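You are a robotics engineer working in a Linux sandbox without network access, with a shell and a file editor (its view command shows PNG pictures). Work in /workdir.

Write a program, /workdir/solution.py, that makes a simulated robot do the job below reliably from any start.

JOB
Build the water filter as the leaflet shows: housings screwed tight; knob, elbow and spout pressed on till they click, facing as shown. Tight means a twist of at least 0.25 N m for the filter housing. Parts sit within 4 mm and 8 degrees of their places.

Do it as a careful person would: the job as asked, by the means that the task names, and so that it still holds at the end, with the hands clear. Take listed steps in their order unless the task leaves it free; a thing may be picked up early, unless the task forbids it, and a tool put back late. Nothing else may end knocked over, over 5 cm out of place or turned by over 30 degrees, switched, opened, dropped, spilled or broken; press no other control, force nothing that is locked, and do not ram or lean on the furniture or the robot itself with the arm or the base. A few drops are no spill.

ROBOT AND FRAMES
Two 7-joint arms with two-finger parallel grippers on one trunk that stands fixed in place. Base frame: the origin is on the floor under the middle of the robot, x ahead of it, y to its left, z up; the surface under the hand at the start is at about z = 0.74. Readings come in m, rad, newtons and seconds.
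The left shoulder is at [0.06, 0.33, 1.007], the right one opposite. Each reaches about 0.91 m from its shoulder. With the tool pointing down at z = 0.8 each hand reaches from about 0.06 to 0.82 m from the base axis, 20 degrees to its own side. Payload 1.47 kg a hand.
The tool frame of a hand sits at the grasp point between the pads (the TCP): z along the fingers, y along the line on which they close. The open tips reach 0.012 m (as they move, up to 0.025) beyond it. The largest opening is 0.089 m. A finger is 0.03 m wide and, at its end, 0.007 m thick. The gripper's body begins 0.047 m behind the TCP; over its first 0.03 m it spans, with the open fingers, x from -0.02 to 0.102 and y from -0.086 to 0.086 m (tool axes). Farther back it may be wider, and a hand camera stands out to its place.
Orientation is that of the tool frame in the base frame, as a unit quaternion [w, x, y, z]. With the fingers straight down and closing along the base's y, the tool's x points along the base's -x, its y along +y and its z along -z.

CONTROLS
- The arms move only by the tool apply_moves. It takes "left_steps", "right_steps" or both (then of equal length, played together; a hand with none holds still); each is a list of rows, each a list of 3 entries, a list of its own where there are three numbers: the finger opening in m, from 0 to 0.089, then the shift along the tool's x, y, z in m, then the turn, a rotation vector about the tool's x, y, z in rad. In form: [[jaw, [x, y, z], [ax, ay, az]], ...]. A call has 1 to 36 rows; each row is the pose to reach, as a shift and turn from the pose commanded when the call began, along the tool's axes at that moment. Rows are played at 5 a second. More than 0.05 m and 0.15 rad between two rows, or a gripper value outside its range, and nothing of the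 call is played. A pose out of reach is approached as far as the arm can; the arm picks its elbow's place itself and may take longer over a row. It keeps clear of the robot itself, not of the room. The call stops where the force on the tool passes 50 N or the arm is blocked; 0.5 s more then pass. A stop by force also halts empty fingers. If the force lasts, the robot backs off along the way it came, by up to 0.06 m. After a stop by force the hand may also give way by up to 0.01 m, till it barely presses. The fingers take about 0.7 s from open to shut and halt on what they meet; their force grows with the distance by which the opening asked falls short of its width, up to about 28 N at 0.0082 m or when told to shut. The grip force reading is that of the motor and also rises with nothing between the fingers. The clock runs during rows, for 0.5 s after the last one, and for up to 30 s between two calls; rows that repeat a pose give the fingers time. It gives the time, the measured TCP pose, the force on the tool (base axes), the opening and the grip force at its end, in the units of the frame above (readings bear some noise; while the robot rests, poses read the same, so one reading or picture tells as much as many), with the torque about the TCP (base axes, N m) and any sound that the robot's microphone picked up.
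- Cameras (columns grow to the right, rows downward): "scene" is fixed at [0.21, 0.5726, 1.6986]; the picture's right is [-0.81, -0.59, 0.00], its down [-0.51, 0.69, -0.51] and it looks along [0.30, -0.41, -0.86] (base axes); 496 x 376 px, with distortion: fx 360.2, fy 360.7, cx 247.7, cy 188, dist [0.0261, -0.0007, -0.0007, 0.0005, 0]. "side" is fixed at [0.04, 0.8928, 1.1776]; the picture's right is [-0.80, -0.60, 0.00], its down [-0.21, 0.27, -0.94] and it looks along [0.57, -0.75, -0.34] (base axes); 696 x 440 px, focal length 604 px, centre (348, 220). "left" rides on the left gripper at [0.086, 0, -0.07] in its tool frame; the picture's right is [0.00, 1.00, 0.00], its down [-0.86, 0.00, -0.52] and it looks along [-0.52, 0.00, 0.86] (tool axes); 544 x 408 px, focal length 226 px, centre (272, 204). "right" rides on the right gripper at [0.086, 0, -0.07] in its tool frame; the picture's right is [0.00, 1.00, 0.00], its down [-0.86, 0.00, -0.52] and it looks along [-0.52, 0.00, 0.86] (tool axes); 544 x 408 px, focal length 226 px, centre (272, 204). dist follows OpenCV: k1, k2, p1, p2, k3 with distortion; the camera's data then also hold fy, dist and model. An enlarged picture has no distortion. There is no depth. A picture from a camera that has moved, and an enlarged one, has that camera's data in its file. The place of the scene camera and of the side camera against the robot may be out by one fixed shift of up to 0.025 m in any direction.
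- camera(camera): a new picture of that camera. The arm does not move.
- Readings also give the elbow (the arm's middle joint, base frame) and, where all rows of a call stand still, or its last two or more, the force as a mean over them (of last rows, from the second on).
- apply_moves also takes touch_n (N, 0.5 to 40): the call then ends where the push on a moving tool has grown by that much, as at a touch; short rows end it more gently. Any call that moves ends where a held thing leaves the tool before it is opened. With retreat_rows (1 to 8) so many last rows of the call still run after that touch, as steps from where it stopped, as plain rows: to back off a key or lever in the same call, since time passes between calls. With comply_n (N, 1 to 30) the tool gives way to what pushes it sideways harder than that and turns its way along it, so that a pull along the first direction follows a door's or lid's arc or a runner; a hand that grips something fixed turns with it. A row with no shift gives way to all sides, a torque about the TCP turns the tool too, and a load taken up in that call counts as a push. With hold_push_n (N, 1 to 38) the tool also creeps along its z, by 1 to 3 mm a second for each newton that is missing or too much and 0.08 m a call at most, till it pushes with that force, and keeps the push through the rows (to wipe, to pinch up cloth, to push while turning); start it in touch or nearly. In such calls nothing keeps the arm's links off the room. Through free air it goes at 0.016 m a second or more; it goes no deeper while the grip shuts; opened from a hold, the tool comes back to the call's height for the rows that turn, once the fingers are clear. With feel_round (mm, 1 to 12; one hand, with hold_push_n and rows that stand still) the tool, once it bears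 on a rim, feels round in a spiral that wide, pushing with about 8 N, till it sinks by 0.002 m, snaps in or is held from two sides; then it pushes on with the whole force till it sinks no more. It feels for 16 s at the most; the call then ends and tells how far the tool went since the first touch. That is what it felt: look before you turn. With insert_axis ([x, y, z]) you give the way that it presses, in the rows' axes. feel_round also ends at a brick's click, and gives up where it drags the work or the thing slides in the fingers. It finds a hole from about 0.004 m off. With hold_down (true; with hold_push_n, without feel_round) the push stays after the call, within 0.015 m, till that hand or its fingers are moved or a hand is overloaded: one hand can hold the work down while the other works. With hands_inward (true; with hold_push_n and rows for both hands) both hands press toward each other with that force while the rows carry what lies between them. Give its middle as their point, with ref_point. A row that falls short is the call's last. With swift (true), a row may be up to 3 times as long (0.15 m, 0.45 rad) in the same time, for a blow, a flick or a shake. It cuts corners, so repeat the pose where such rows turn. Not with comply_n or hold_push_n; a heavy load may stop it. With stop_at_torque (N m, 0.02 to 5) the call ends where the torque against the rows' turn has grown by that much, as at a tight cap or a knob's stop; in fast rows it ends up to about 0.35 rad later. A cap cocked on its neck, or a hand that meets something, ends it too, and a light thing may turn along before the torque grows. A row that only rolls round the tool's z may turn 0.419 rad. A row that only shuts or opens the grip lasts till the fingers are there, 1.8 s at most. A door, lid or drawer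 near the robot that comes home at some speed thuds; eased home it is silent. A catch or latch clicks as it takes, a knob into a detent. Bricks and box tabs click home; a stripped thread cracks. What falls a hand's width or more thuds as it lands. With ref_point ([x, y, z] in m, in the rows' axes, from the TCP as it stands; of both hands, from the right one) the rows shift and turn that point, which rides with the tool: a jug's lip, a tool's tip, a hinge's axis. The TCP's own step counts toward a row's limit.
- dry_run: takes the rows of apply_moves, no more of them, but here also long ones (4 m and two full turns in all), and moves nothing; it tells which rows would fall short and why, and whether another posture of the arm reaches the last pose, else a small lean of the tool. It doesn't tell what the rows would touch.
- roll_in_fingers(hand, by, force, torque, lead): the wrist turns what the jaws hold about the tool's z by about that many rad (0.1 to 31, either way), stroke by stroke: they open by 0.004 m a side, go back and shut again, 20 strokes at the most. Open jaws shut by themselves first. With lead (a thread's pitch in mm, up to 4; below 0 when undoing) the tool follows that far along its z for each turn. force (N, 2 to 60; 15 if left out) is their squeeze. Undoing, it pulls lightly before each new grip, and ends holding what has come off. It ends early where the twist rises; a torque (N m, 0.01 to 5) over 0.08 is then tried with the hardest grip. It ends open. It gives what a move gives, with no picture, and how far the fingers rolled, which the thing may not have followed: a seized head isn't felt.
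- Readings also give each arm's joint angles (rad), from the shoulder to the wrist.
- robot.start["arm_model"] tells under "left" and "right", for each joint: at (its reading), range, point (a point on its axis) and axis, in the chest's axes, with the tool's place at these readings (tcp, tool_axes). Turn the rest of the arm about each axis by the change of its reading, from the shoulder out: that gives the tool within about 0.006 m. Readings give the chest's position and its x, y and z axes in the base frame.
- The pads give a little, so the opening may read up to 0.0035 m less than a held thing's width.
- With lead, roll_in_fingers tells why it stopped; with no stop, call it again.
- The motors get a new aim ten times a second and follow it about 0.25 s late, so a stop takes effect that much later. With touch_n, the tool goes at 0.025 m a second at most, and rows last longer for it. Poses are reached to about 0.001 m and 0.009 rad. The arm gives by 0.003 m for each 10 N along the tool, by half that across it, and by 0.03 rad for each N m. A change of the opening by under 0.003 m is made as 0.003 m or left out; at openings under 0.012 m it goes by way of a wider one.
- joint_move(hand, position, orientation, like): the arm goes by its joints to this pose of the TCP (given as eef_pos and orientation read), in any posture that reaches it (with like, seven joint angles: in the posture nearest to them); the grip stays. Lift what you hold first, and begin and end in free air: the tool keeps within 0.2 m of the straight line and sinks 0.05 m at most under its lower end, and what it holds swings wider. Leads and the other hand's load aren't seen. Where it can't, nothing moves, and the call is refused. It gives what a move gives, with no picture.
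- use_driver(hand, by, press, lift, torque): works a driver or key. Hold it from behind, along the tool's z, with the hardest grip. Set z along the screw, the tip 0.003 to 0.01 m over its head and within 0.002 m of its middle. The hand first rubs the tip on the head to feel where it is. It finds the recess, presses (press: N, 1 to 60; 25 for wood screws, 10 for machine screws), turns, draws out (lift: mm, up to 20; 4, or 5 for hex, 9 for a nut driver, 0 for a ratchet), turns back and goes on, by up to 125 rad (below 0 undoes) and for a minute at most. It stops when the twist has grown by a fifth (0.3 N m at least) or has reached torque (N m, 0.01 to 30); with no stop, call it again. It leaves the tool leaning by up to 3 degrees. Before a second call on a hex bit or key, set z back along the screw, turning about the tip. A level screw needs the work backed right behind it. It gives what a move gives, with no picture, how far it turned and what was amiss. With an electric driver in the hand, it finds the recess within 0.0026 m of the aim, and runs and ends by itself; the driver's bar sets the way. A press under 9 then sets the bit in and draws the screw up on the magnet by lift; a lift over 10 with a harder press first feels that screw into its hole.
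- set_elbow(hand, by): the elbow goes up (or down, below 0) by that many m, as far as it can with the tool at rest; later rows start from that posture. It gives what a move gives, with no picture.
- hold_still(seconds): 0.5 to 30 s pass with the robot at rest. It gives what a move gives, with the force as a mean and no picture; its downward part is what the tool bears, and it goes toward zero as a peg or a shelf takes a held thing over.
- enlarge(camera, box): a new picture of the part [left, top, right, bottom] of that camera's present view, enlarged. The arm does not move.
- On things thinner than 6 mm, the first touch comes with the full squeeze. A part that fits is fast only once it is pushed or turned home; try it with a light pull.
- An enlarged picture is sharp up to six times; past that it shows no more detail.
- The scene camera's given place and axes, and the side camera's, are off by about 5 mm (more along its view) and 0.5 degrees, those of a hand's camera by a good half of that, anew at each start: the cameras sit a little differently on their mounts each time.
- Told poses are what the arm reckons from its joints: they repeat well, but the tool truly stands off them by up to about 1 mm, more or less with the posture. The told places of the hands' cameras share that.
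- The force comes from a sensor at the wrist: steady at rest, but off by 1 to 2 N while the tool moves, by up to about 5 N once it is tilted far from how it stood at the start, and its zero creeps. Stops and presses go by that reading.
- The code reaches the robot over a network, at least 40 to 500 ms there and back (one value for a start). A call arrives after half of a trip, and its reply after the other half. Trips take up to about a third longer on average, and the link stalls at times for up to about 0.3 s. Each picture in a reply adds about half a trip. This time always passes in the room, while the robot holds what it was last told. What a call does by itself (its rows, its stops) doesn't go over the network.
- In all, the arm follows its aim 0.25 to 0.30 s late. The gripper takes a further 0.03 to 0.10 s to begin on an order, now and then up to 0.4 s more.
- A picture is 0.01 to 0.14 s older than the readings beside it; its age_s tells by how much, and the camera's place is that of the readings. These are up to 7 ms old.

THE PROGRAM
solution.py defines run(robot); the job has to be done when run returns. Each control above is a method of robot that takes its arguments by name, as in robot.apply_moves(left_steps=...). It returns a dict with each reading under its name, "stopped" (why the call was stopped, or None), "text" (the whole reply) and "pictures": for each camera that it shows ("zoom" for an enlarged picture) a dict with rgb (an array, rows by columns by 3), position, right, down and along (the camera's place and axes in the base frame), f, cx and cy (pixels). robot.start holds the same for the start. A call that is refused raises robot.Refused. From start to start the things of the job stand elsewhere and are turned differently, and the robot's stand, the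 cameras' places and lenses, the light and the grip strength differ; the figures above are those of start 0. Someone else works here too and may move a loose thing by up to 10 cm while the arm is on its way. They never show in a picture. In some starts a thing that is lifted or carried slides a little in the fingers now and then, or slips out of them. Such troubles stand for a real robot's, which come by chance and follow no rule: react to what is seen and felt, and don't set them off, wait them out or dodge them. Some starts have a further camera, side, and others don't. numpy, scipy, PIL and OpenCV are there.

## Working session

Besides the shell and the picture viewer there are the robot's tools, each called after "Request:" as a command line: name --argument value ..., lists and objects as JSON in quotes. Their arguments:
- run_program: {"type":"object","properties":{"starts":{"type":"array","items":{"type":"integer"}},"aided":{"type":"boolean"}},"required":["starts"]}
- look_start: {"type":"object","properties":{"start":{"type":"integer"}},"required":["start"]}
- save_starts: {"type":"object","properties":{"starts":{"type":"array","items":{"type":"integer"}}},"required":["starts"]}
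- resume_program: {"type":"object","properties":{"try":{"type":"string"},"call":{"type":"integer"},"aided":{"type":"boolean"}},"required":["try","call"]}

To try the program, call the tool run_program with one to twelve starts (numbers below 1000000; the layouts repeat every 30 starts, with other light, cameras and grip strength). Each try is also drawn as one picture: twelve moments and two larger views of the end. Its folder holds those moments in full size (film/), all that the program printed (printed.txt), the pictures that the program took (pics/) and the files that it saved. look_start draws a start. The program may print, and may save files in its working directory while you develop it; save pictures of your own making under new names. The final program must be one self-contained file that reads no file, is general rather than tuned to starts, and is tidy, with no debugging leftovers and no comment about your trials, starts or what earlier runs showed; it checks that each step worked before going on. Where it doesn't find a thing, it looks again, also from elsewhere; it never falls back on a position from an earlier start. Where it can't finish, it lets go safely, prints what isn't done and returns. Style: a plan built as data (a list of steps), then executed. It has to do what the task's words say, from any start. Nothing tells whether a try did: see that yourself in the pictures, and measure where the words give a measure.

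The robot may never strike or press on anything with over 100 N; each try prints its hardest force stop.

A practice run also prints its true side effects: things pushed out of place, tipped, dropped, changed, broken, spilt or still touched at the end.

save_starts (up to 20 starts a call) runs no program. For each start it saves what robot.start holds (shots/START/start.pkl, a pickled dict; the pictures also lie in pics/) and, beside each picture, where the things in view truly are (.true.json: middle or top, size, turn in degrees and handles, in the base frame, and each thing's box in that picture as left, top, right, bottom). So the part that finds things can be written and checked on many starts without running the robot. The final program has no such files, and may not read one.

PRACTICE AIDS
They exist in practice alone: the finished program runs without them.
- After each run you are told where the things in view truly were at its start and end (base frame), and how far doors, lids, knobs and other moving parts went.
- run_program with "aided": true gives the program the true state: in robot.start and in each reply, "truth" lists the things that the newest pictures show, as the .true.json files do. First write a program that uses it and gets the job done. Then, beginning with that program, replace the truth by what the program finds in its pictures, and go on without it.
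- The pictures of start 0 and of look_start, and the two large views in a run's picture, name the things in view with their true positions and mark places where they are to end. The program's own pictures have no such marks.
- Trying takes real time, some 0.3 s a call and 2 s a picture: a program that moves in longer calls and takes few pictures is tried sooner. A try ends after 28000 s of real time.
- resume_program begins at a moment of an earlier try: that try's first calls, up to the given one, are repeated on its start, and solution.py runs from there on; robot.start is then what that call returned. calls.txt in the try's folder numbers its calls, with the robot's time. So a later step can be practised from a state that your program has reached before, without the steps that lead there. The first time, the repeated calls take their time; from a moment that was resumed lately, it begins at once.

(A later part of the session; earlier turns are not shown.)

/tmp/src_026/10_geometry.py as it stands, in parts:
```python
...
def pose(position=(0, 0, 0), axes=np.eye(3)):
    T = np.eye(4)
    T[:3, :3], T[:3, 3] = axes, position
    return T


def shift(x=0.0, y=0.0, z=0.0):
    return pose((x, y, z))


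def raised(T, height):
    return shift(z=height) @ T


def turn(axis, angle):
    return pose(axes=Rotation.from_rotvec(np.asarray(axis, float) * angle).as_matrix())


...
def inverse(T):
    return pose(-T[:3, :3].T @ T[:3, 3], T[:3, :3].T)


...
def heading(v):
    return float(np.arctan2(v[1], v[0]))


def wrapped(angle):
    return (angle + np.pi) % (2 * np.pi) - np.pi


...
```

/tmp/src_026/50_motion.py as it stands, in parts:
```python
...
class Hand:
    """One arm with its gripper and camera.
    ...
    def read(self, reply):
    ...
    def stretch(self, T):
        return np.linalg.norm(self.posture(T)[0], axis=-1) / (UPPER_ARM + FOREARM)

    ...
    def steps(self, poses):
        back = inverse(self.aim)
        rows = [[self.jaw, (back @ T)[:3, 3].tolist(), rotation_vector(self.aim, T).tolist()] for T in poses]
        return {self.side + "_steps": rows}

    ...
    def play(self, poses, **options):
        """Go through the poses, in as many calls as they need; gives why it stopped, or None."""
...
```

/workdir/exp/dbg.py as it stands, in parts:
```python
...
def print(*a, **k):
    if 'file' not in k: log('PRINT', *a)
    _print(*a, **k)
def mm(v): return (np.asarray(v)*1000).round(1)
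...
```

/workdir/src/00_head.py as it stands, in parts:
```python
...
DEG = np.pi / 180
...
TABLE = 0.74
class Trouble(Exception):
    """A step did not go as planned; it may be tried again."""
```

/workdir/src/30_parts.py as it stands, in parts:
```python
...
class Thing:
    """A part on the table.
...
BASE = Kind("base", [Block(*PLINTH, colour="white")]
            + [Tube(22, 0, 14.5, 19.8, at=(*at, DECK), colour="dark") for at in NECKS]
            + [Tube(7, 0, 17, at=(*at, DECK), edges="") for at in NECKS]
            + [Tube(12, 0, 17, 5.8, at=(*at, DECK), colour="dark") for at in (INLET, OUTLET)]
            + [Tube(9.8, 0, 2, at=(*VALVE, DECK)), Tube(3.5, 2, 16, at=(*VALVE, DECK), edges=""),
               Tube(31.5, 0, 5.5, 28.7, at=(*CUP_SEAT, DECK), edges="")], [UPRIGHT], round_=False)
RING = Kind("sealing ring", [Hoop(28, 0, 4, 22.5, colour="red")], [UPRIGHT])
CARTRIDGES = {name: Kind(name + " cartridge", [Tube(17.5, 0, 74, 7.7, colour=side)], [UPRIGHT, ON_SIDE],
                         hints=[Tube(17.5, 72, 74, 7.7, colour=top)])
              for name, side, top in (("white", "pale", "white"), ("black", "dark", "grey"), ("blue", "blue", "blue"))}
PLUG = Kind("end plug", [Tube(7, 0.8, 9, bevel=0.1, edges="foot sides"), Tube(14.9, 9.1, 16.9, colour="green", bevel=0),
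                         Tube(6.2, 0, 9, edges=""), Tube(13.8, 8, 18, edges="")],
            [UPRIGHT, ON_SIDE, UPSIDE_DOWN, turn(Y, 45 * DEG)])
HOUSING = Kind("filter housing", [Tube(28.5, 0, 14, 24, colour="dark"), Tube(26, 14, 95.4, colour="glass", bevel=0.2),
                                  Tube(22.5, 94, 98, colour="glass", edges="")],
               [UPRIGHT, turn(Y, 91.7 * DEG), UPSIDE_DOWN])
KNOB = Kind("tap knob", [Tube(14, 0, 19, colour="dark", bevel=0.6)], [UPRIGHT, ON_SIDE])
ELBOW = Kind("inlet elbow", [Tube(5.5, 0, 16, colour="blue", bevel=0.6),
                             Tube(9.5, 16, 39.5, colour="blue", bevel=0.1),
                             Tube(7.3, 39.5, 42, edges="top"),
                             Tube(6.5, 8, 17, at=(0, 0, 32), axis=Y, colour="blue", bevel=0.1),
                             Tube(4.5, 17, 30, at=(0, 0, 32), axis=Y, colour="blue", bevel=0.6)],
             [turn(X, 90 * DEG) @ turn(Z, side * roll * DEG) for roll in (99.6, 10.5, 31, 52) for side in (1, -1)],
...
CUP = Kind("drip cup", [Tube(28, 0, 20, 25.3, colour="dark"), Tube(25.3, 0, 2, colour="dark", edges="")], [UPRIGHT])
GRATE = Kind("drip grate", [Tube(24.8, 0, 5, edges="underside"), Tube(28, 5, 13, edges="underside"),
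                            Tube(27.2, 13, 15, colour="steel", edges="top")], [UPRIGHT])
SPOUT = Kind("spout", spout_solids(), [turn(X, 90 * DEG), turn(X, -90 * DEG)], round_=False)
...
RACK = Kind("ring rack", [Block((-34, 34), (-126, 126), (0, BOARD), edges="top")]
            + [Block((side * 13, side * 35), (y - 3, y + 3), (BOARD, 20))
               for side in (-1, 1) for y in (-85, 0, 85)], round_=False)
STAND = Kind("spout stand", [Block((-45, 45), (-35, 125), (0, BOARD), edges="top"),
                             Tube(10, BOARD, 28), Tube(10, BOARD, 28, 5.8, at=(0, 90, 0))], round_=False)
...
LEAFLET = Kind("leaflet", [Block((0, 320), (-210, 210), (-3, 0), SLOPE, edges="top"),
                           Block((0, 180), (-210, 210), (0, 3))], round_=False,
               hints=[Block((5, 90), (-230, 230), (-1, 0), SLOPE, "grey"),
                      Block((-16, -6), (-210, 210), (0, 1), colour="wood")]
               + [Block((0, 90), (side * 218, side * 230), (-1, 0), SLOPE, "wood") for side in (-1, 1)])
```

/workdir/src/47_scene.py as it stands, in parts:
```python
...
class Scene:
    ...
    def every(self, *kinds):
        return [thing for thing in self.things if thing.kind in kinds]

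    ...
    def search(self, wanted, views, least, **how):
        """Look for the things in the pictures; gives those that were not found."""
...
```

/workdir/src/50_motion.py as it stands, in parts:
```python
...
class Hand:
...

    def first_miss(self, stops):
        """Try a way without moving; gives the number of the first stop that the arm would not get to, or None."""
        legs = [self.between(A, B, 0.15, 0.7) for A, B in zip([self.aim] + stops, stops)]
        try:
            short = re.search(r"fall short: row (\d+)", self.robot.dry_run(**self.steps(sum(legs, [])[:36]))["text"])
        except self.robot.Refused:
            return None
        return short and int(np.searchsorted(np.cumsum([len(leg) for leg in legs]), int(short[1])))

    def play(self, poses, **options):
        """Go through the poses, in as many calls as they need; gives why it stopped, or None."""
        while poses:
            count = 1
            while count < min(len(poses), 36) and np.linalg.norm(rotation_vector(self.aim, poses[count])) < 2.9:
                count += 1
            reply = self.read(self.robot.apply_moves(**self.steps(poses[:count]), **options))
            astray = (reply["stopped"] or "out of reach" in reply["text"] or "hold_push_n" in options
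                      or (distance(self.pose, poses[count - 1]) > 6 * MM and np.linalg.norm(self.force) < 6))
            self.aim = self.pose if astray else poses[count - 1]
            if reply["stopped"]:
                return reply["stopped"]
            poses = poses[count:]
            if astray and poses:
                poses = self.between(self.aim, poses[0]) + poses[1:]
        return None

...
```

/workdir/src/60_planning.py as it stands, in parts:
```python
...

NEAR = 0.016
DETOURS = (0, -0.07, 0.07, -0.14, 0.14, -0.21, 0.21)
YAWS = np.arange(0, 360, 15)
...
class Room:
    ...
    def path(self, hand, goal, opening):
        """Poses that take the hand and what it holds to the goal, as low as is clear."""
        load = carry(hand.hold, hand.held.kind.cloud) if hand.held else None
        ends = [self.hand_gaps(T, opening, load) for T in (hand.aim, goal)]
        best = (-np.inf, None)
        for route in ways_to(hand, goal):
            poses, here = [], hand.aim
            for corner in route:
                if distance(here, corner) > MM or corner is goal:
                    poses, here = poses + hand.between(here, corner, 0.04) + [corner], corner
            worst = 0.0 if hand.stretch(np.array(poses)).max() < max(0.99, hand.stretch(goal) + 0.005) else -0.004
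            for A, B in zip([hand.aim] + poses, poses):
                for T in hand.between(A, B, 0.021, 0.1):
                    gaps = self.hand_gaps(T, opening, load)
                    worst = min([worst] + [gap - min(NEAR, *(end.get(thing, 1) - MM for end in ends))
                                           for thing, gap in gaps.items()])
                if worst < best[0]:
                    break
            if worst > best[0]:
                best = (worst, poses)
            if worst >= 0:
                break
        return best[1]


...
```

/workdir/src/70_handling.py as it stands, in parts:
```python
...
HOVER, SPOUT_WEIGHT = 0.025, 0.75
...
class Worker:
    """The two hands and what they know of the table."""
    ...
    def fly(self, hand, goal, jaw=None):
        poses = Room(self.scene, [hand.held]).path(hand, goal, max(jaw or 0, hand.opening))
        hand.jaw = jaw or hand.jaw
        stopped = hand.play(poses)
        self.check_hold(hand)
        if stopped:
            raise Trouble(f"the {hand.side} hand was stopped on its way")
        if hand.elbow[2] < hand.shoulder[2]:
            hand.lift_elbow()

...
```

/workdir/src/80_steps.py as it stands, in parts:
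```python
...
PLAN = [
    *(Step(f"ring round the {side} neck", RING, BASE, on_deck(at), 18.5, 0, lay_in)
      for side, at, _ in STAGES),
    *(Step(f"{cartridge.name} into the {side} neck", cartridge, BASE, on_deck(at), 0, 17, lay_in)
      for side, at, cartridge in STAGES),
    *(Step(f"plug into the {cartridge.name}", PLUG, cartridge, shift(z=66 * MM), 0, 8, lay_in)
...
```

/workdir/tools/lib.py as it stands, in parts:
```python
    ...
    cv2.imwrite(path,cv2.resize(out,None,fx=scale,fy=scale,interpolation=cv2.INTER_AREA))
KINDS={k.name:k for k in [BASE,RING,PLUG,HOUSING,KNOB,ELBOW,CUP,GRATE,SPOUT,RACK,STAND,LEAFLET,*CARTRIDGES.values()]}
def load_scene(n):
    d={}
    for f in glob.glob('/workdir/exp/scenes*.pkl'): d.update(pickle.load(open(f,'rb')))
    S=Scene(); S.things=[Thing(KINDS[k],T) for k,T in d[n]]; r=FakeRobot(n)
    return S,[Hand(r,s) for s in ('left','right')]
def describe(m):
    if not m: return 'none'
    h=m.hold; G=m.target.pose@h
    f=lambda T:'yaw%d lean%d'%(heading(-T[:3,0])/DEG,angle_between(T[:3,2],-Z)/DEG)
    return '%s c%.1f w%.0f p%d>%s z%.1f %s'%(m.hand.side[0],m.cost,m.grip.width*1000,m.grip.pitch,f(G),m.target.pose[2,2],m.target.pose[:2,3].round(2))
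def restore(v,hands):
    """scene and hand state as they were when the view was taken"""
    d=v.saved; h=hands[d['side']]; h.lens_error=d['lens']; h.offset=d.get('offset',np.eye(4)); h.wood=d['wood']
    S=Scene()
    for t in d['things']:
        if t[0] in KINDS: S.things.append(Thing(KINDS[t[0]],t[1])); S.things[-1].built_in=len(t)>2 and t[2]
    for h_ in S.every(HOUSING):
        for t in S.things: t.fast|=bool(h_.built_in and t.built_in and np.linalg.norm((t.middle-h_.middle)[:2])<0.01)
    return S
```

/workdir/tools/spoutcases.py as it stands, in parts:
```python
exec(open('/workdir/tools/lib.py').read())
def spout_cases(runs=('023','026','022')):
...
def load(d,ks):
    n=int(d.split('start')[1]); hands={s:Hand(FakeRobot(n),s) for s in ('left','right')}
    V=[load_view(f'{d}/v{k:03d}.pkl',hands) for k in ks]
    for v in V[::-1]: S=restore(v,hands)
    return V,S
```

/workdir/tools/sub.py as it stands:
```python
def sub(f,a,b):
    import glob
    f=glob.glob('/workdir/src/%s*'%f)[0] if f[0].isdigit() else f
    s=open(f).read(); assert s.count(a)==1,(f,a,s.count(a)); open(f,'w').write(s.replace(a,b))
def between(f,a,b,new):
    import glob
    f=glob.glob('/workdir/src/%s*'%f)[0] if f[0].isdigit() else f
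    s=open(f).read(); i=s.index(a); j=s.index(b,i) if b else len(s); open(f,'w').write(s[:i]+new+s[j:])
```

```bash
cd /workdir; grep -v '^  \.' runs/029_start304/log.txt | grep -B22 -A1 'PRINT housing' | cut -c1-260; for n in 310 316; do echo == $n; grep -v '^  \.' runs/029_start$n/log.txt | grep -B42 -A1 'PRINT spout' | cut -c1-200 | grep -v 'locate v.*spout  sup' ; done
```

```text
[365 892s]   . l [ 0.3109 -0.3468  0.8472] w66.0 F [ 0.7 -0.1  0.7] J3 2.3 J7 0.8 E1.11 
[366 893s]   . l [ 0.3114 -0.3469  0.8477] w66.0 F [0.8 0.  0.6] J3 2.3 J7 0.8 E1.11 
[367 893s] locate v63 filter housing  sup 0.59 col 0.78 moved [0.9 0.9 0. ] [-0.  0. -0.] 
[368 895s]   . l [ 0.3116 -0.346   0.8478] w66.0 F [0.6 0.1 0.5] J3 2.3 J7 0.8 E1.12 
[369 899s]   . l [ 0.3405 -0.3746  0.7819] w66.0 F [0.9 0.1 0.3] J3 2.3 J7 0.9 E1.05 
[370 900s]   . l [ 0.3418 -0.3765  0.7774] w66.0 F [ 0.6 -0.1  0.5] J3 2.3 J7 0.9 E1.04 
[371 902s]   . l [ 0.3418 -0.3764  0.7774] w66.0 F [0.9 0.2 0.7] J3 2.4 J7 0.9 E1.04 
[372 903s]   . l [ 0.3417 -0.3764  0.7774] w50.8 F [0.8 0.3 0.5] J3 2.4 J7 0.9 E1.04 
[373 906s]   . l [ 0.3421 -0.3759  0.8125] w50.8 F [ 0.8 -0.3 -0.3] J3 2.3 J7 0.8 E1.07 
[374 909s]   . l [ 0.3651 -0.319   0.8491] w50.8 F [ 0.6 -0.7 -0.1] J3 3.1 J7 2.0 E1.20  left hand out of reach, approached as far as the arm can: row 11 (row 11: joint 3 at its end (1 is at the shoulder); short by 0.009 m and 0.122 rad)
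[374 909s] SHORT [ 42.8 102.1   0.5] [-2.02 -0.69  3.05  1.78 -0.61 -0.14  2.  ]
[375 910s]   . l [ 0.3651 -0.3191  0.8488] w50.8 F [ 0.4 -0.2 -0.1] J3 3.1 J7 2.0 E1.20 
[376 910s] locate v64 filter housing HELD sup 0.65 col 0.76 moved [-1.2 -0.2 10.8] [-0.5  2.5  0. ] 
[376 910s] locate v64 filter housing HELD sup 0.56 col 0.77 moved [5.9 3.8 6.2] [ 0.1  2.4 -1.6] 
[376 910s] locate v64 filter housing HELD sup 0.59 col 0.76 moved [ 3.1  2.8 11.3] [ 0.3  4.  -1.1] 
[376 910s] held v64 filter housing True moved [-1.8 -0.   0.1] [ 0.  -0.6 -0. ] 
[377 911s]   . l [ 0.3654 -0.3181  0.849 ] w50.8 F [ 0.6  0.1 -0.2] J3 3.1 J7 2.0 E1.20  left hand out of reach, approached as far as the arm can: row 1 (row 1: joint 3 at its end (1 is at the shoulder); short by 0.01 m and 0.14 rad)
[377 911s] SHORT [ 43.4 102.1  -0. ] [-2.02 -0.69  3.06  1.78 -0.61 -0.13  2.  ]
[378 912s]   . l [ 0.3646 -0.3168  0.8486] w50.8 F [ 0.6 -0.4 -0.2] J3 3.1 J7 2.0 E1.20  left hand out of reach, approached as far as the arm can: row 1 (row 1: joint 3 at its end (1 is at the shoulder); short by 0.01 m and 0.122 rad)
[378 912s] SHORT [ 44.2 100.8   0.4] [-2.02 -0.68  3.06  1.79 -0.61 -0.13  2.  ]
[379 913s]   . l [ 0.3651 -0.316   0.8485] w50.8 F [ 0.6 -0.2 -0.1] J3 3.1 J7 2.0 E1.20  left hand out of reach, approached as far as the arm can: row 1 (row 1: joint 3 at its end (1 is at the shoulder); short by 0.01 m and 0.122 rad)
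[379 913s] SHORT [ 43.7 100.    0.5] [-2.03 -0.68  3.06  1.8  -0.6  -0.14  2.  ]
[379 913s] PRINT housing screwed onto the: the left hand cannot reach its place
[380 914s]   . l [ 0.3657 -0.3145  0.8551] w50.8 F [ 0.7 -0.6 -0.4] J3 3.1 J7 2.0 E1.21  left hand out of reach, approached as far as the arm can: row 1 (row 1: joint 3 at its end (1 is at the shoulder); short by 0.01 m and 0.0 rad)
== 310
[611 1756s]   . l [0.3315 0.5175 1.0396] w88.8 F [ 0.1  0.  -0.4] J3 0.0 J7 -1.9 E1.29 
[612 1759s]   . r [ 0.6076 -0.4165  1.0039] w88.8 F [-0.5 -0.3  0.2] J3 0.1 J7 -1.6 E1.28 
[613 1761s]   . r [ 0.6072 -0.4167  1.0038] w88.8 F [-0.2 -0.1  0.3] J3 0.1 J7 -1.6 E1.28 
[615 1767s]   . r [ 0.6595 -0.4351  0.9286] w25.6 F [-0.2 -0.4 -0.2] J3 -0.1 J7 1.0 E1.17 
[616 1768s]   . r [ 0.6595 -0.4349  0.9287] w25.6 F [-0.2 -0.3 -0.1] J3 -0.1 J7 1.0 E1.17 
[617 1768s] SIGHT spout 0.5990537530982627 [ 0.6637 -0.3697  0.768 ] yaw -1.8
[618 1775s]   . r [ 0.6617 -0.4347  0.929 ] w25.6 F [ 0.5 -0.2 -0.8] J3 -0.1 J7 1.0 E1.17 
[619 1780s]   . r [ 0.6629 -0.3904  0.8331] w25.6 F [-0.1 -0.6 -0.2] J3 -0.1 J7 0.9 E1.16 
[620 1782s]   . r [ 0.6628 -0.3882  0.829 ] w25.6 F [ 0.  -0.5 -0.3] J3 -0.1 J7 0.9 E1.16 
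[621 1784s]   . r [ 0.6629 -0.3882  0.829 ] w9.6 F [ 0.2 -0.2 -0.5] J3 -0.1 J7 0.9 E1.16 
[622 1787s]   . r [ 0.6629 -0.388   0.8635] w9.6 F [-0.1 -0.2 -1.4] J3 -0.1 J7 0.9 E1.17 
[623 1789s]   . r [ 0.5994 -0.198   0.893 ] w9.6 F [-0.3 -0.2 -1.2] J3 0.0 J7 1.0 E1.25 
[624 1791s]   . r [ 0.5995 -0.1983  0.8929] w9.6 F [ 0.1 -0.4 -1.3] J3 0.0 J7 1.0 E1.25 
[625 1791s] locate v95 spout HELD sup 0.77 col 0.26 moved [-0.  -0.1  9.4] [ 3.6 -0.  -0. ] 
[625 1791s] locate v95 spout HELD sup 0.81 col 0.26 moved [ 0.   0.  10.5] [-0.  0.  0.] 
[625 1791s] held v95 spout True moved [-0.6 -0.2 -0.4] [-0.2  0.   0.4] 
[626 1794s]   . r [ 0.5993 -0.198   0.8925] w9.6 F [ 0.  -0.3 -1.2] J3 0.0 J7 1.0 E1.25 
[627 1795s]   . r [ 0.5992 -0.198   0.892 ] w9.6 F [ 0.1 -0.3 -1.2] J3 0.0 J7 0.9 E1.25 
[628 1798s]   . r [ 0.5995 -0.1978  0.8721] w9.6 F [-0.1 -0.3 -1. ] J3 0.0 J7 0.9 E1.25 
[629 1801s]   . r [ 0.5993 -0.1977  0.8632] w9.6 F [-0.3 -0.5 -0.3] J3 0.0 J7 0.9 E1.24 stopped in row 7 (right hand): TOUCH; the commanded pose now lies on the row's line, as fa
[630 1803s]   . r [ 0.5995 -0.1979  0.8628] w9.6 F [ 0.  -0.5 -0.9] J3 0.0 J7 0.9 E1.24 stopped in row 6 (right hand): TOUCH; the commanded pose now lies on the row's line, as fa
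[631 1821s]   . r [ 0.599  -0.1953  0.8487] w9.6 F [-3.3 -0.2  6.8] J3 0.0 J7 0.9 E1.24  the right tool went since the first touch: [-0.0005, 0.0028, -0.0022]
[632 1822s]   . r [ 0.5987 -0.1956  0.8487] w9.6 F [-2.   0.2  6.2] J3 0.0 J7 0.9 E1.24 
[632 1822s] LOWERED spout True [-0.6  2.5 -2.2]
[633 1824s]   . r [ 0.5987 -0.1957  0.8487] w9.6 F [-2.2  0.5  7.5] J3 0.0 J7 0.9 E1.24 
[634 1825s]   . r [ 0.5985 -0.1958  0.8487] w9.6 F [-1.5  0.1  8.7] J3 0.0 J7 0.9 E1.24 
[635 1826s]   . r [ 0.5987 -0.196   0.8488] w9.6 F [-1.7 -0.1 10.4] J3 0.0 J7 0.9 E1.24 
[636 1827s]   . r [ 0.598  -0.1981  0.8476] w9.6 F [-4.9 -3.4 12.5] J3 0.0 J7 0.9 E1.24  heard: snap
[637 1829s]   . r [ 0.598  -0.198   0.8477] w9.6 F [-3.5  0.9  6.8] J3 0.0 J7 0.9 E1.24 
[638 1831s]   . r [ 0.598  -0.1981  0.8478] w18.4 F [ 0.  -0.7 -0.4] J3 0.0 J7 0.9 E1.24 
[639 1834s]   . r [ 0.5949 -0.2471  0.9446] w18.4 F [ 0.6 -0.5 -0.4] J3 -0.0 J7 1.0 E1.27 
[641 1840s]   . r [ 0.5653 -0.2328  1.0152] w18.4 F [-0.7 -0.8 -0.6] J3 0.2 J7 -1.4 E1.30 
[642 1842s]   . r [ 0.5624 -0.2319  1.0219] w18.4 F [ 0.  -0.9 -0.9] J3 0.2 J7 -1.6 E1.30 
[643 1843s]   . r [ 0.5624 -0.232   1.0218] w18.4 F [ 0.1 -1.  -0.5] J3 0.2 J7 -1.6 E1.30 
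[644 1843s] SIGHT spout 0.6315188248880704 [ 0.5996 -0.1794  0.7893] yaw 22.6
[644 1843s] PRINT spout pressed into the o: the spout faces the wrong way
[645 1850s]   . r [ 0.513  -0.0571  0.9613] w88.4 F [-0.8 -1.  -0.7] J3 0.5 J7 0.6 E1.30 
== 316
[563 1335s] SIGHT spout 0.6191177914382138 [ 0.6351 -0.3368  0.768 ] yaw -0.9
[564 1338s]   . r [ 0.6346 -0.4025  0.929 ] w24.8 F [0.2 0.5 0.7] J3 -0.1 J7 0.9 E1.21 
[565 1342s]   . r [ 0.6352 -0.3572  0.8324] w24.8 F [0.  0.7 0.7] J3 -0.1 J7 0.8 E1.19 
[566 1344s]   . r [ 0.6354 -0.3559  0.8291] w24.8 F [0.1 0.5 0.9] J3 -0.1 J7 0.8 E1.19 
[567 1345s]   . r [ 0.6342 -0.3556  0.8282] w24.8 F [0.  0.6 0.7] J3 -0.1 J7 0.8 E1.19 
[568 1347s]   . r [ 0.6349 -0.3551  0.8293] w24.8 F [0.2 0.6 0.2] J3 -0.1 J7 0.8 E1.19 
[569 1348s]   . r [ 0.6351 -0.3549  0.8297] w9.7 F [0.2 1.6 2. ] J3 -0.1 J7 0.8 E1.19 
[570 1350s]   . r [ 0.6347 -0.3551  0.864 ] w9.7 F [0.1 0.7 0. ] J3 -0.1 J7 0.9 E1.20 
[571 1353s]   . r [ 0.5978 -0.0968  0.8908] w9.7 F [0.2 0.8 0. ] J3 0.1 J7 1.1 E1.25 
[572 1354s]   . r [ 0.598  -0.0971  0.8906] w9.7 F [0.3 0.7 0. ] J3 0.1 J7 1.1 E1.25 
[573 1354s] locate v91 spout HELD sup 0.78 col 0.26 moved [-0.  -0.1  9.6] [ 3.6 -0.  -0. ] 
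[573 1354s] locate v91 spout HELD sup 0.71 col 0.26 moved [-0.   0.  10.6] [-0.  0. -0.] 
[573 1354s] held v91 spout True moved [-0.7 -0.1 -0.4] [-0.1  0.   0.4] 
[574 1355s]   . r [ 0.5981 -0.0971  0.8905] w9.7 F [ 0.3  0.8 -0.3] J3 0.1 J7 1.0 E1.25 
[575 1357s]   . r [ 0.5987 -0.0963  0.8921] w9.7 F [ 0.2  0.9 -0.3] J3 0.1 J7 1.0 E1.25 
[576 1358s]   . r [ 0.5979 -0.0968  0.8928] w9.7 F [0.2 0.8 0. ] J3 0.1 J7 1.0 E1.25 
[577 1360s]   . r [ 0.5984 -0.0968  0.8728] w9.7 F [ 0.2  0.6 -0.1] J3 0.1 J7 1.0 E1.25 
[578 1363s]   . r [ 0.5984 -0.0973  0.8639] w9.7 F [-0.1 -0.3  0.6] J3 0.1 J7 1.0 E1.24 stopped in row 9 (right hand): TOUCH; the commanded pose now lies on the row's line, as fa
[579 1364s]   . r [ 0.5986 -0.0974  0.8637] w9.7 F [ 0.1 -1.   0.9] J3 0.1 J7 1.0 E1.24 stopped in row 6 (right hand): TOUCH; the commanded pose now lies on the row's line, as fa
[580 1383s]   . r [ 0.599  -0.0942  0.8505] w9.7 F [-3.7 -0.6  6.2] J3 0.1 J7 1.0 E1.24  the right tool went since the first touch: [0.0005, 0.0028, -0.0012]
[581 1384s]   . r [ 0.5989 -0.0943  0.8505] w9.7 F [-2.5  0.   6.6] J3 0.1 J7 1.0 E1.24 
[581 1384s] LOWERED spout True [ 0.7  2.4 -0.9]
[582 1384s]   . r [ 0.5989 -0.0943  0.8505] w9.7 F [-2.9 -0.4  8. ] J3 0.1 J7 1.0 E1.24 
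[583 1385s]   . r [ 0.5987 -0.0944  0.8504] w9.7 F [-2.5 -0.3 10.2] J3 0.1 J7 1.0 E1.24 
[584 1386s]   . r [ 0.5987 -0.0945  0.8502] w9.7 F [-2.7 -0.4 11.8] J3 0.1 J7 1.0 E1.24 
[585 1387s]   . r [ 0.5985 -0.0946  0.8501] w9.7 F [-1.8  0.1 12.9] J3 0.1 J7 1.0 E1.24 
[586 1388s]   . r [ 0.5985 -0.0946  0.85  ] w9.7 F [-2.   0.  14.5] J3 0.1 J7 1.0 E1.24 
[587 1388s]   . r [ 0.5981 -0.0974  0.8487] w9.7 F [-4.3 -4.2 15.4] J3 0.1 J7 0.9 E1.24  heard: snap
[588 1389s]   . r [ 0.5983 -0.0974  0.8487] w9.7 F [-5.2 -1.8  9. ] J3 0.1 J7 0.9 E1.24 
[589 1391s]   . r [ 0.5982 -0.0974  0.8486] w18.5 F [0.2 0.6 0.6] J3 0.1 J7 0.9 E1.24 
[590 1394s]   . r [ 0.5969 -0.1451  0.9457] w18.5 F [0.5 0.  0.6] J3 0.1 J7 1.1 E1.27 
[592 1399s]   . r [ 0.5752 -0.1334  1.0114] w18.5 F [0.  0.4 0.7] J3 0.3 J7 -1.2 E1.29 
[593 1401s]   . r [ 0.5715 -0.1322  1.0215] w18.5 F [0.  0.7 0.6] J3 0.3 J7 -1.6 E1.28 
[594 1402s]   . r [ 0.5714 -0.1322  1.0214] w18.5 F [0.  0.6 0.7] J3 0.3 J7 -1.6 E1.28 
[595 1402s] SIGHT spout 0.48352610721874384 [ 0.599  -0.0788  0.7888] yaw 10.8
[595 1402s] PRINT spout pressed into the o: the spout faces the wrong way
[596 1407s]   . r [0.5128 0.0354 0.962 ] w88.4 F [-0.4  0.9  0.8] J3 0.3 J7 0.6 E1.29 
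```

```bash
cd /workdir; sed -n '1,3p' runs/029_start328/calls.txt | cut -c1-200; grep -n 'blocked' runs/029_start328/calls.txt | cut -c1-200; grep -n -B3 'blocked' runs/029_start328/calls.txt | cut -c1-160 | head; grep -B6 -A3 'was blocked' runs/026_start26/log.txt | cut -c1-220; cat exp/dbg.py | head -70
```

```text
1 4.1 s apply_moves
2 6.5 s joint_move
3 9.4 s apply_moves
[335 784s]   . r [ 0.3868 -0.1224  0.7793] w51.6 F [-0.2  0.  -0.1] J3 0.5 J7 -1.5 E1.29 stopped in row 5 (right hand): TOUCH; the commanded pose now lies on the row's line, as fa
[335 784s] LOWERED filter housing True [-0.4  0.3  1. ]
[336 786s]   . r [ 0.3869 -0.1223  0.7793] w60.8 F [ 0.  -0.6 -0.5] J3 0.5 J7 -1.5 E1.29 
[337 788s]   . r [ 0.3859 -0.1209  0.8493] w60.8 F [-0.1 -0.7 -0.2] J3 0.5 J7 -1.7 E1.30 
[337 788s] TAKE [ 0.385 -0.12   0.767] filter housing l c5.5 g0.0 w52 p-30 [yaw130 lean61>yaw-149 lean29] to [ 0.34 -0.03  0.74]
[338 792s]   . r [ 0.3328 -0.5165  1.0409] w60.8 F [-0.3 -0.5 -0.2] J3 -0.1 J7 -1.8 E1.29 
[339 797s]   . l [0.3352 0.1637 0.9229] w66.0 F [ 0.7  0.3 -0.3] J3 -0.1 J7 -0.7 E1.23 stopped in row 14 (left hand): the arm was blocked (arm near the robot's body); the comman
[339 797s] PRINT housing screwed onto the: the left hand was stopped on its way
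[340 799s]   . l [0.5144 0.0575 0.9674] w88.8 F [ 0.7  0.4 -0.5] J3 0.6 J7 0.6 E1.30 
[341 800s]   . l [0.5139 0.0573 0.9679] w88.8 F [ 0.5  0.1 -0.5] J3 0.6 J7 0.6 E1.30 


# ---- development hooks
import pickle, time, glob, os, traceback
np.set_printoptions(precision=4, suppress=True, linewidth=250)
_views = []; _log = open('log.txt', 'w'); _state = dict(calls=0, t=0, truth=None, known={})
def log(*a): print('[%d %.0fs]' % (_state['calls'], _state['t']), *a, file=_log, flush=True)
_print = print
def print(*a, **k):
    if 'file' not in k: log('PRINT', *a)
    _print(*a, **k)
def mm(v): return (np.asarray(v)*1000).round(1)
_oldpic = Hand.picture
def _pic(self, box):
    v = _oldpic(self, box)
    _views.append(None); v.number = len(_views)
    w = _state.get('worker')
    pickle.dump(dict(side=self.side, opening=v.opening, lens=self.lens_error, offset=self.offset, wood=self.wood, truth=_state['truth'], call=_state['calls'],
        held=self.held and self.held.kind.name, hold=self.hold, things=w and [(t.kind.name, t.pose, t.built_in) for t in w.scene.things],
        pic=dict(rgb=(v.rgb*255).round().astype('u1'), position=v.told[:3,3], right=v.told[:3,0], down=v.told[:3,1], along=v.told[:3,2], f=v.focal, cx=v.principal[0]+.5, cy=v.principal[1]+.5)), open('v%03d.pkl' % v.number, 'wb'))
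    return v
Hand.picture = _pic
_oldread = Hand.read
def _read(self, reply):
    r = _oldread(self, reply)
    if reply is not self.robot.start:
        _state['calls'] += 1; _state['text'] = reply['text']
        _state['t'] = reply.get('time', _state['t'])
        if reply.get('truth'): _state['truth'] = reply['truth']
        if self.side + '_eef_pos' in reply:
            extra = [l for l in reply['text'].split('\n')[1:] if any(k in l for k in ('reach', 'sound', 'heard', 'click', 'felt', 'feel', 'rolled', 'thud', 'since'))]
            st = str(reply['stopped'] or '').replace('the force on the tool changed by as much as was asked', 'TOUCH')[:90]
            log('  .', self.side[0], self.pose[:3,3], 'w%.1f' % (self.opening*1000), 'F', self.force.round(1), 'J3 %.1f J7 %.1f E%.2f' % (self.joints[2], self.joints[6], self.elbow[2]), st, *[e[:170] for e in extra])
    return r
Hand.read = _read
def _wrap(cls, name, show):
    old = getattr(cls, name)
    def new(self, *a, **k):
        return show(old, self, *a, **k)
    setattr(cls, name, new)
_oldlocate = locate
def locate(kind, T, views, spans, screens=(), pivot=None):
    R, s = _oldlocate(kind, T, views, spans, screens, pivot)
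    if len(views) <= 2 and _state.get('surveyed'):
        log('locate v%d' % views[0].number, kind.name, 'HELD' if pivot is not None else '', 'sup %.2f col %.2f' % (s, colour_fit(kind, R, views, screens) if kind.colours else 0), 'moved', mm(carry(R, kind.centre)-carry(T, kind.centre)), (T[:3,:3]@rotation_vector(T, R)/DEG).round(1), _truth(kind, R))
    return R, s
def _truth(kind, T):
    c = carry(T, kind.centre); ts = [t for t in _state['truth'] or [] if t['name'] == kind.name]
    if not ts: return ''
    t = min(ts, key=lambda t: np.linalg.norm(t['centre']-c)); return 'TRUTH-est %s tilt %s yaw %s' % (mm(t['centre']-c), t['tilt'], t['yaw'])
def _held(old, self, hand, view):
    b = hand.hold; s = old(self, hand, view); c = hand.held.kind.centre
    log('held v%d' % view.number, hand.held.kind.name, s, 'moved', mm(carry(hand.hold, c)-carry(b, c)), (b[:3,:3]@rotation_vector(b, hand.hold)/DEG).round(1), _truth(hand.held.kind, hand.held.pose)); return s
_wrap(Worker, 'sight_held', _held)
def _cal(old, self, hand, base):
    s = old(self, hand, base); L = hand.lens_error
    log('calibrated', hand.side, s[:3,3], mm(L[:3,3]), mm(rotation_vector(np.eye(4), L))); return s
_wrap(Worker, 'calibrate', _cal)
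def _survey(old, self):
    r = old(self); _state['surveyed'] = True; log('SCENE', [(t.kind.name[:8], t.middle.round(3).tolist()) for t in self.scene.things]); return r
_wrap(Worker, 'survey', _survey)
def _lower(old, self, hand, T, depth):
    r = old(self, hand, T, depth); log('LOWERED', hand.held.kind.name, bool(r), mm(hand.pose[:3,3]-T[:3,3])); return r
_wrap(Worker, 'lower', _lower)
def describe(m):
    if not m: return 'none'
    h=m.hold; P=m.thing.pose@h; G=m.target.pose@h
    f=lambda T:'yaw%d lean%d'%(heading(-T[:3,0])/DEG,angle_between(T[:3,2],-Z)/DEG)
    return '%s %s c%.1f g%.1f w%.0f p%d [%s>%s] to %s'%(m.thing.kind.name,m.hand.side[0],m.cost,m.grip.cost,m.grip.width*1000,m.grip.pitch,f(P),f(G),m.target.pose[:3,3].round(3))
def _take(old, self, move, **k):
```

```bash
cd /workdir; awk '$2>1585 && $2<1600' runs/029_start328/calls.txt; echo; awk '$2>900 && $2<911' runs/029_start304/calls.txt; echo; awk '$2>877 && $2<890' runs/028_start215/calls.txt; grep 'TAKE' runs/029_start304/log.txt | grep housing | cut -c1-200; ls exp; sed -n 70,120p exp/dbg.py; cat tools/build.sh
```

```text
598 1586.3 s apply_moves
599 1588.1 s apply_moves
600 1589.5 s apply_moves
601 1592.0 s apply_moves
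602 1597.1 s apply_moves
603 1598.8 s apply_moves

398 900.2 s apply_moves
399 901.6 s apply_moves
400 903.4 s apply_moves
401 905.7 s apply_moves
402 908.8 s apply_moves
403 909.6 s apply_moves
404 909.7 s enlarge
405 910.9 s apply_moves

419 877.1 s apply_moves
420 878.8 s apply_moves
421 881.1 s apply_moves
422 887.5 s apply_moves
423 888.4 s apply_moves
424 888.6 s enlarge
425 889.9 s apply_moves
[264 511s] TAKE [ 0.39  -0.061  0.767] filter housing r c6.7 g1.7 w52 p-50 [yaw-66 lean41>yaw119 lean50] to [ 0.385 -0.045  0.74 ]
[287 558s] TAKE [ 0.385 -0.045  0.789] filter housing l c0.9 g0.0 w52 p0 [yaw119 lean0>yaw165 lean0] to [0.59  0.119 0.787]
[316 703s] TAKE [ 0.388 -0.233  0.767] filter housing r c8.6 g1.7 w52 p-50 [yaw-126 lean43>yaw105 lean50] to [ 0.385 -0.135  0.74 ]
[335 742s] TAKE [ 0.385 -0.135  0.789] filter housing r c0.9 g0.0 w52 p0 [yaw120 lean0>yaw-149 lean0] to [0.59  0.034 0.787]
[362 879s] TAKE [ 0.368 -0.401  0.767] filter housing l c10.5 g0.0 w52 p-30 [yaw167 lean62>yaw-135 lean29] to [ 0.4   -0.225  0.74 ]
[396 951s] TAKE [ 0.367 -0.403  0.767] filter housing l c10.7 g0.0 w52 p-30 [yaw167 lean62>yaw-149 lean29] to [ 0.385 -0.135  0.74 ]
[400 963s] TAKE [ 0.368 -0.403  0.767] filter housing r c1.5 g0.3 w52 p-90 [yaw141 lean1>yaw130 lean1] to [ 0.431 -0.263  0.769]
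[421 1009s] TAKE [ 0.4   -0.225  0.767] filter housing r c5.4 g0.0 w52 p-30 [yaw130 lean61>yaw-149 lean29] to [ 0.4   -0.225  0.74 ]
[441 1052s] TAKE [ 0.4   -0.225  0.789] filter housing r c0.9 g0.0 w52 p0 [yaw-149 lean0>yaw-149 lean0] to [ 0.59  -0.051  0.787]
calib.pkl
dbg.py
e1.py
e10.py
e16.py
e17.py
e18.py
e19.py
e2.py
e3.py
e4.py
e5.py
e6.py
e7.py
e8.py
e9.py
lib0.py
scenes0.pkl
scenes6.pkl
def _take(old, self, move, **k):
    log('TAKE', move.thing.middle.round(3), describe(move)); return old(self, move, **k)
_wrap(Worker, 'approach', _take)
def _init(old, self, robot):
    _state['worker'] = self; _print(os.getcwd()); old(self, robot)
_wrap(Worker, '__init__', _init)
def _claim(old, self, wanted, finds, *a):
    r = old(self, wanted, finds, *a)
    log('claim', ' | '.join('%s %.2f %s z%.1f' % (f.kind.name[:9], f.score, carry(f.pose, f.kind.centre).round(3), f.pose[2,2]) for f in sorted(finds, key=lambda f: -f.score) if f.score > 0.25), 'LEFT', [t.kind.name for t in r]); return r
_wrap(Scene, 'claim', _claim)

def _play(old, self, poses, **k):
    r = old(self, poses, **k)
    if poses and not r and 'hold_push_n' not in k and distance(self.pose, poses[-1]) > 0.004 and np.linalg.norm(self.force) < 6: log('SHORT', mm(poses[-1][:3,3]-self.pose[:3,3]), np.round(self.joints,2))
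    return r
_wrap(Hand, 'play', _play)

def attempt(words, action, *arguments):
    try:
        r = action(*arguments) or True
        log('DONE', words); return r
    except Exception as trouble:
        if not isinstance(trouble, Trouble): log('EXC', traceback.format_exc()[-900:])
        print(f"{words[:24]}: {str(trouble)[:70]}")
_oldring = ring_on_neck
def ring_on_neck(worker, hand, ring, seat):
    _oldring(worker, hand, ring, seat); log('RING v%d' % len(_views), 'tilt %.0f' % (angle_between(ring.pose[:3,2], Z)/DEG), mm(ring.middle-seat[:3,3]), _truth(RING, ring.pose))
def _sight(old, self, thing, views, span):
    r = old(self, thing, views, span)
    if not thing.kind.round: log('SIGHT', thing.kind.name, r, thing.pose[:3,3], 'yaw %.1f' % (heading(thing.pose[:3,0])/DEG))
    return r
_wrap(Worker, 'sight', _sight)
def _mb(old, self, T):
    b = self.every(BASE)[0].pose; log('BASE moved', mm(T[:3,3]-b[:3,3]), (rotation_vector(b, T)/DEG).round(2)); return old(self, T)
_wrap(Scene, 'move_base', _mb)
def _doubt(old, self, views):
    r = old(self, views); log('doubtful v%d' % views[-1].number, [(t.kind.name, t.middle.round(3).tolist()) for t in r]); return r
_wrap(Scene, 'doubtful', _doubt)
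def _miss(old, self, stops):
    r = old(self, stops)
    if r is not None: log('DRYMISS', self.side, r, stops[r][:3,3], stops[r][:3,2])
    return r
_wrap(Hand, 'first_miss', _miss)
#!/bin/bash
# usage: build.sh [extra files...]  -> solution.py
cd /workdir; cat src/*.py "$@" > solution.py; python3 -m py_compile solution.py && rm -rf __pycache__
```

```bash
cd /workdir; cp -r src /tmp/src_029; cat > /tmp/e.py <<'E'
exec(open('/workdir/tools/sub.py').read())
between('50','    def first_miss(self, stops):','    def play(self','''    def short_row(self, poses):
        """Try poses without moving; gives the number, from 1, of the first that the arm would not get to, or None."""
        try:
            short = re.search(r"fall short: row (\\d+)", self.robot.dry_run(**self.steps(poses[:36]))["text"])
        except self.robot.Refused:
            return None
        return short and int(short[1])

    def first_miss(self, stops):
        """Try a way without moving; gives the index of the first stop that the arm would not get to, or None."""
        legs = [self.between(A, B, 0.15, 0.7) for A, B in zip([self.aim] + stops, stops)]
        row = self.short_row(sum(legs, []))
        return row and int(np.searchsorted(np.cumsum([len(leg) for leg in legs]), row))

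''')
sub('60','''        """Poses that take the hand and what it holds to the goal, as low as is clear."""''','''        """Poses that take the hand and what it holds to the goal, as low as is clear and in the arm's reach."""''')
sub('60','''max(0.99, hand.stretch(goal) + 0.005) else -0.004''','''max(0.99, hand.stretch(goal) + 0.005) else UNREACHED''')
sub('60','''            if worst > best[0]:
                best = (worst, poses)''','''            if hand.held and worst > max(best[0], UNREACHED) and hand.short_row(poses[::1 + len(poses) // 37]):
                worst = UNREACHED
            if worst > best[0]:
                best = (worst, poses)''')
sub('60','NEAR = 0.016\n','NEAR, UNREACHED = 0.016, -0.004\n')
E
python3 /tmp/e.py
cat > /tmp/mk.py <<'E'
exec(open('/workdir/tools/lib.py').read())
cases=[]
for d,v,kind,pos,side,target,depth in (('029_start328',90,'inlet elbow',(0.384,0.003),'left',None,0.016),('029_start304',63,'filter housing',(0.342,-0.376),'left',None,0),('028_start215',71,'filter housing',(0.5,-0.311),'right',None,0)):
    s=pickle.load(open(f'/workdir/runs/{d}/v{v:03d}.pkl','rb'))
    cases.append(dict(pos=pos,side=side,kind=kind,things=[(t[0],np.round(t[1],5).tolist()) for t in s['things'] if t[0] in KINDS],depth=depth))
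open('/workdir/exp/e20.py','w').write('CASES=%r\n'%cases+'''
KINDS={k.name:k for k in [BASE,RING,PLUG,HOUSING,KNOB,ELBOW,CUP,GRATE,SPOUT,RACK,STAND,LEAFLET,*CARTRIDGES.values()]}
_sr=Hand.short_row
def _short(self,poses):
    r=_sr(self,poses); P=np.array(poses)[:,:3,3]; print('dry',len(poses),r,P.min(0).round(2),P.max(0).round(2)); return r
Hand.short_row=_short
def run(robot):
    w=Worker(robot)
    for c in CASES:
        hand=w.hands[c['side']=='right']
        if np.linalg.norm(hand.pose[:2,3]-c['pos'])<0.01: break
    for h in w.hands: h.home=h.pose if h is not hand else h.home
    w.scene.things=[Thing(KINDS[k],np.array(T)) for k,T in c['things']]
    thing=min(w.scene.every(KINDS[c['kind']]),key=lambda t:np.linalg.norm(t.middle-hand.pose[:3,3]))
    hand.held=thing; hand.hold=inverse(hand.pose)@raised(thing.pose,0.035); hand.jaw=0.0
    i=CASES.index(c)
    if i==0: goal=raised(w.scene.every(BASE)[0].pose@PLAN[13].seat,0.0013+0.016+HOVER)@inverse(hand.hold)
    else:
        spot,yaw=[None,((0.4,-0.225),-135),((0.37,0.0),-149)][i]
        goal=min((shift(*spot,TABLE+HOVER)@turn(Z,y*DEG)@inverse(hand.hold) for y in range(360)),key=lambda T:abs(wrapped(heading(-T[:3,0])-yaw*DEG)))
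    print(i,hand.joints,goal[:3,3])
    print('long rows',hand.first_miss([raised(hand.aim,0.035),goal]))
    try: w.fly(hand,goal)
    except Trouble as t: print(t)
    print('off',mm(goal[:3,3]-hand.pose[:3,3]),hand.joints)
''')
E
python3 /tmp/mk.py; tools/build.sh exp/dbg.py exp/e20.py
```

```text
(no output)
```

Request:
resume_program --try "029_start304" --call 401

```text
start 304: the program ran to its end; ended at 912 s after 5 calls; force stops 0; side effects: wf bell2 is still touched; picture: runs/030_start304/film.png
truly, at the start (base frame, m): sealing ring middle [0.7, 0.034, 0.762], turned -90.0 degrees; white cartridge middle [0.773, 0.45, 0.777], turned -1.0 degrees; end plug middle [0.686, 0.26, 0.749], turned -145.0 degrees; sealing ring middle [0.7, -0.051, 0.762], turned -90.0 degrees; black cartridge middle [0.398, 0.341, 0.777], turned -147.0 degrees; end plug middle [0.644, 0.474, 0.749], turned 92.0 degrees; sealing ring middle [0.701, -0.136, 0.762], turned -90.0 degrees; blue cartridge middle [0.429, 0.071, 0.777], turned -6.0 degrees; end plug middle [0.745, 0.127, 0.749], turned 38.0 degrees; drip cup middle [0.623, 0.329, 0.75], turned -10.0 degrees; drip grate middle [0.345, 0.09, 0.747], turned 135.0 degrees; filter housing middle [0.388, -0.232, 0.767], turned -114.0 degrees; filter housing middle [0.39, -0.061, 0.767], turned -67.0 degrees; filter housing middle [0.367, -0.401, 0.767], turned 142.0 degrees; tap knob middle [0.735, -0.217, 0.749], turned -75.0 degrees; inlet elbow middle [0.592, -0.285, 0.76], turned -168.0 degrees
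truly, at the end (base frame, m): sealing ring middle [0.589, -0.05, 0.774], turned -27.0 degrees; white cartridge middle [0.589, 0.12, 0.809], turned 14.0 degrees; end plug middle [0.589, 0.119, 0.847], turned -161.0 degrees; sealing ring middle [0.589, 0.035, 0.774], turned -154.0 degrees; black cartridge middle [0.589, 0.035, 0.809], turned -179.0 degrees; end plug middle [0.589, 0.035, 0.847], turned 48.0 degrees; sealing ring middle [0.59, 0.12, 0.774], turned -140.0 degrees; blue cartridge middle [0.59, -0.05, 0.809], turned -18.0 degrees; end plug middle [0.59, -0.05, 0.847], turned 68.0 degrees; drip cup middle [0.623, 0.329, 0.75], turned -10.0 degrees; drip grate middle [0.345, 0.09, 0.747], turned 135.0 degrees; filter housing middle [0.59, 0.035, 0.825], turned 24.0 degrees; filter housing middle [0.59, 0.12, 0.825], turned -45.0 degrees; filter housing middle [0.398, -0.223, 0.815], turned 30.0 degrees; tap knob middle [0.735, -0.217, 0.749], turned -75.0 degrees; inlet elbow middle [0.592, -0.285, 0.76], turned -168.0 degrees
/workdir/runs/030_start304
1 [-1.264, -1.225, 2.349, 1.599, 0.471, -0.312, 0.834] [ 0.4074 -0.2154  0.8486]
dry 6 None [ 0.34 -0.38  0.85] [ 0.41 -0.22  0.85]
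long rows None
dry 27 11 [ 0.34 -0.38  0.85] [ 0.41 -0.22  0.85]
dry 30 14 [ 0.32 -0.34  0.83] [ 0.41 -0.16  0.85]
dry 24 None [ 0.34 -0.38  0.85] [ 0.44 -0.22  0.85]
off [ 1.2 -0.6 -0.3] [-1.89, -0.784, 2.557, 1.431, 1.009, 1.225, 1.138]
```

Request:
resume_program --try "029_start328" --call 601

```text
start 328: the program ran to its end; ended at 1603 s after 6 calls; force stops 0; side effects: wf elbow is still touched; picture: runs/031_start328/film.png
truly, at the start (base frame, m): sealing ring middle [0.708, 0.247, 0.762], turned -86.0 degrees; white cartridge middle [0.357, 0.302, 0.777], turned 178.0 degrees; end plug middle [0.593, 0.606, 0.749], turned -74.0 degrees; sealing ring middle [0.715, 0.163, 0.762], turned -86.0 degrees; black cartridge middle [0.353, 0.361, 0.777], turned 55.0 degrees; end plug middle [0.587, 0.385, 0.749], turned 76.0 degrees; sealing ring middle [0.721, 0.078, 0.762], turned -86.0 degrees; blue cartridge middle [0.622, 0.496, 0.777], turned 10.0 degrees; end plug middle [0.684, 0.402, 0.749], turned -117.0 degrees; drip cup middle [0.415, 0.116, 0.75], turned 80.0 degrees; drip grate middle [0.513, 0.427, 0.747], turned 11.0 degrees; filter housing middle [0.352, -0.132, 0.767], turned 57.0 degrees; filter housing middle [0.609, -0.343, 0.767], turned 75.0 degrees; filter housing middle [0.342, -0.245, 0.767], turned 173.0 degrees; tap knob middle [0.532, -0.124, 0.749], turned 28.0 degrees; inlet elbow middle [0.67, -0.241, 0.759], turned -126.0 degrees
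truly, at the end (base frame, m): sealing ring middle [0.59, 0.27, 0.774], turned -168.0 degrees; white cartridge middle [0.59, 0.27, 0.809], turned -106.0 degrees; end plug middle [0.589, 0.1, 0.847], turned -125.0 degrees; sealing ring middle [0.589, 0.186, 0.774], turned 5.0 degrees; black cartridge middle [0.59, 0.185, 0.809], turned 83.0 degrees; end plug middle [0.59, 0.27, 0.847], turned 76.0 degrees; sealing ring middle [0.59, 0.101, 0.774], turned -46.0 degrees; blue cartridge middle [0.59, 0.1, 0.809], turned -41.0 degrees; end plug middle [0.59, 0.186, 0.847], turned -131.0 degrees; drip cup middle [0.415, 0.116, 0.75], turned 80.0 degrees; drip grate middle [0.512, 0.424, 0.747], turned 14.0 degrees; filter housing middle [0.59, 0.271, 0.825], turned -135.0 degrees; filter housing middle [0.59, 0.186, 0.825], turned -127.0 degrees; filter housing middle [0.59, 0.101, 0.825], turned 77.0 degrees; tap knob middle [0.519, 0.101, 0.786], turned 58.0 degrees; inlet elbow middle [0.517, 0.296, 0.837], turned -87.0 degrees
/workdir/runs/031_start328
0 [-0.785, -0.941, 1.854, 2.695, -0.197, -0.281, 1.709] [0.5182 0.3092 0.8518]
dry 6 5 [0.39 0.   0.84] [0.52 0.31 0.85]
long rows 1
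dry 26 16 [0.39 0.01 0.81] [0.52 0.31 0.85]
dry 29 None [0.39 0.   0.83] [0.52 0.31 0.85]
dry 33 20 [0.34 0.02 0.82] [0.52 0.31 0.85]
dry 28 None [0.34 0.02 0.82] [0.52 0.31 0.85]
off [-0.3  1.4 -0. ] [-1.501, 1.082, 1.419, 2.166, -0.476, 0.934, 1.749]
```

```bash
cd /workdir; cat > /tmp/e.py <<'E'
exec(open('/workdir/tools/sub.py').read())
sub('60','if hand.held and worst > max(best[0], UNREACHED) and','if worst > max(best[0], UNREACHED) and')
sub('70','''        if stopped:
            raise Trouble(f"the {hand.side} hand was stopped''','''        if stopped:
            hand.shunned.append(goal)
            raise Trouble(f"the {hand.side} hand was stopped''')
E
python3 /tmp/e.py; grep -oh 'heard: [a-z ,]*' runs/029_start*/log.txt runs/028_start*/log.txt | sort | uniq -c; grep -h -B1 -A1 'heard: thud' runs/029_start*/log.txt | cut -c1-170 | head -40; python3 - <<'E'
from PIL import Image
import glob
im=Image.open('/workdir/runs/029_start310/film.png'); print(im.size)
print(Image.open(sorted(glob.glob('/workdir/runs/029_start310/film/*'))[-1]).size)
E
```

```text
      3 heard: pop
     73 heard: snap
      2 heard: thud
[644 1916s] SHORT [ 0.1  0.3 46. ] [-2.06 -0.38  1.84  2.57 -1.57 -0.9   3.06]
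[645 1920s]   . l [0.3681 0.4117 0.9784] w0.0 F [ 0.7 -0.3  0.6] J3 1.2 J7 1.9 E1.30 stopped in row 16 (left hand): the held thing left the tool; the commanded pose is no
[646 1921s]   . l [0.3681 0.4118 0.9785] w19.9 F [ 0.6 -0.2  0.3] J3 1.2 J7 1.9 E1.30 
(1280, 1000)
(640, 400)
```

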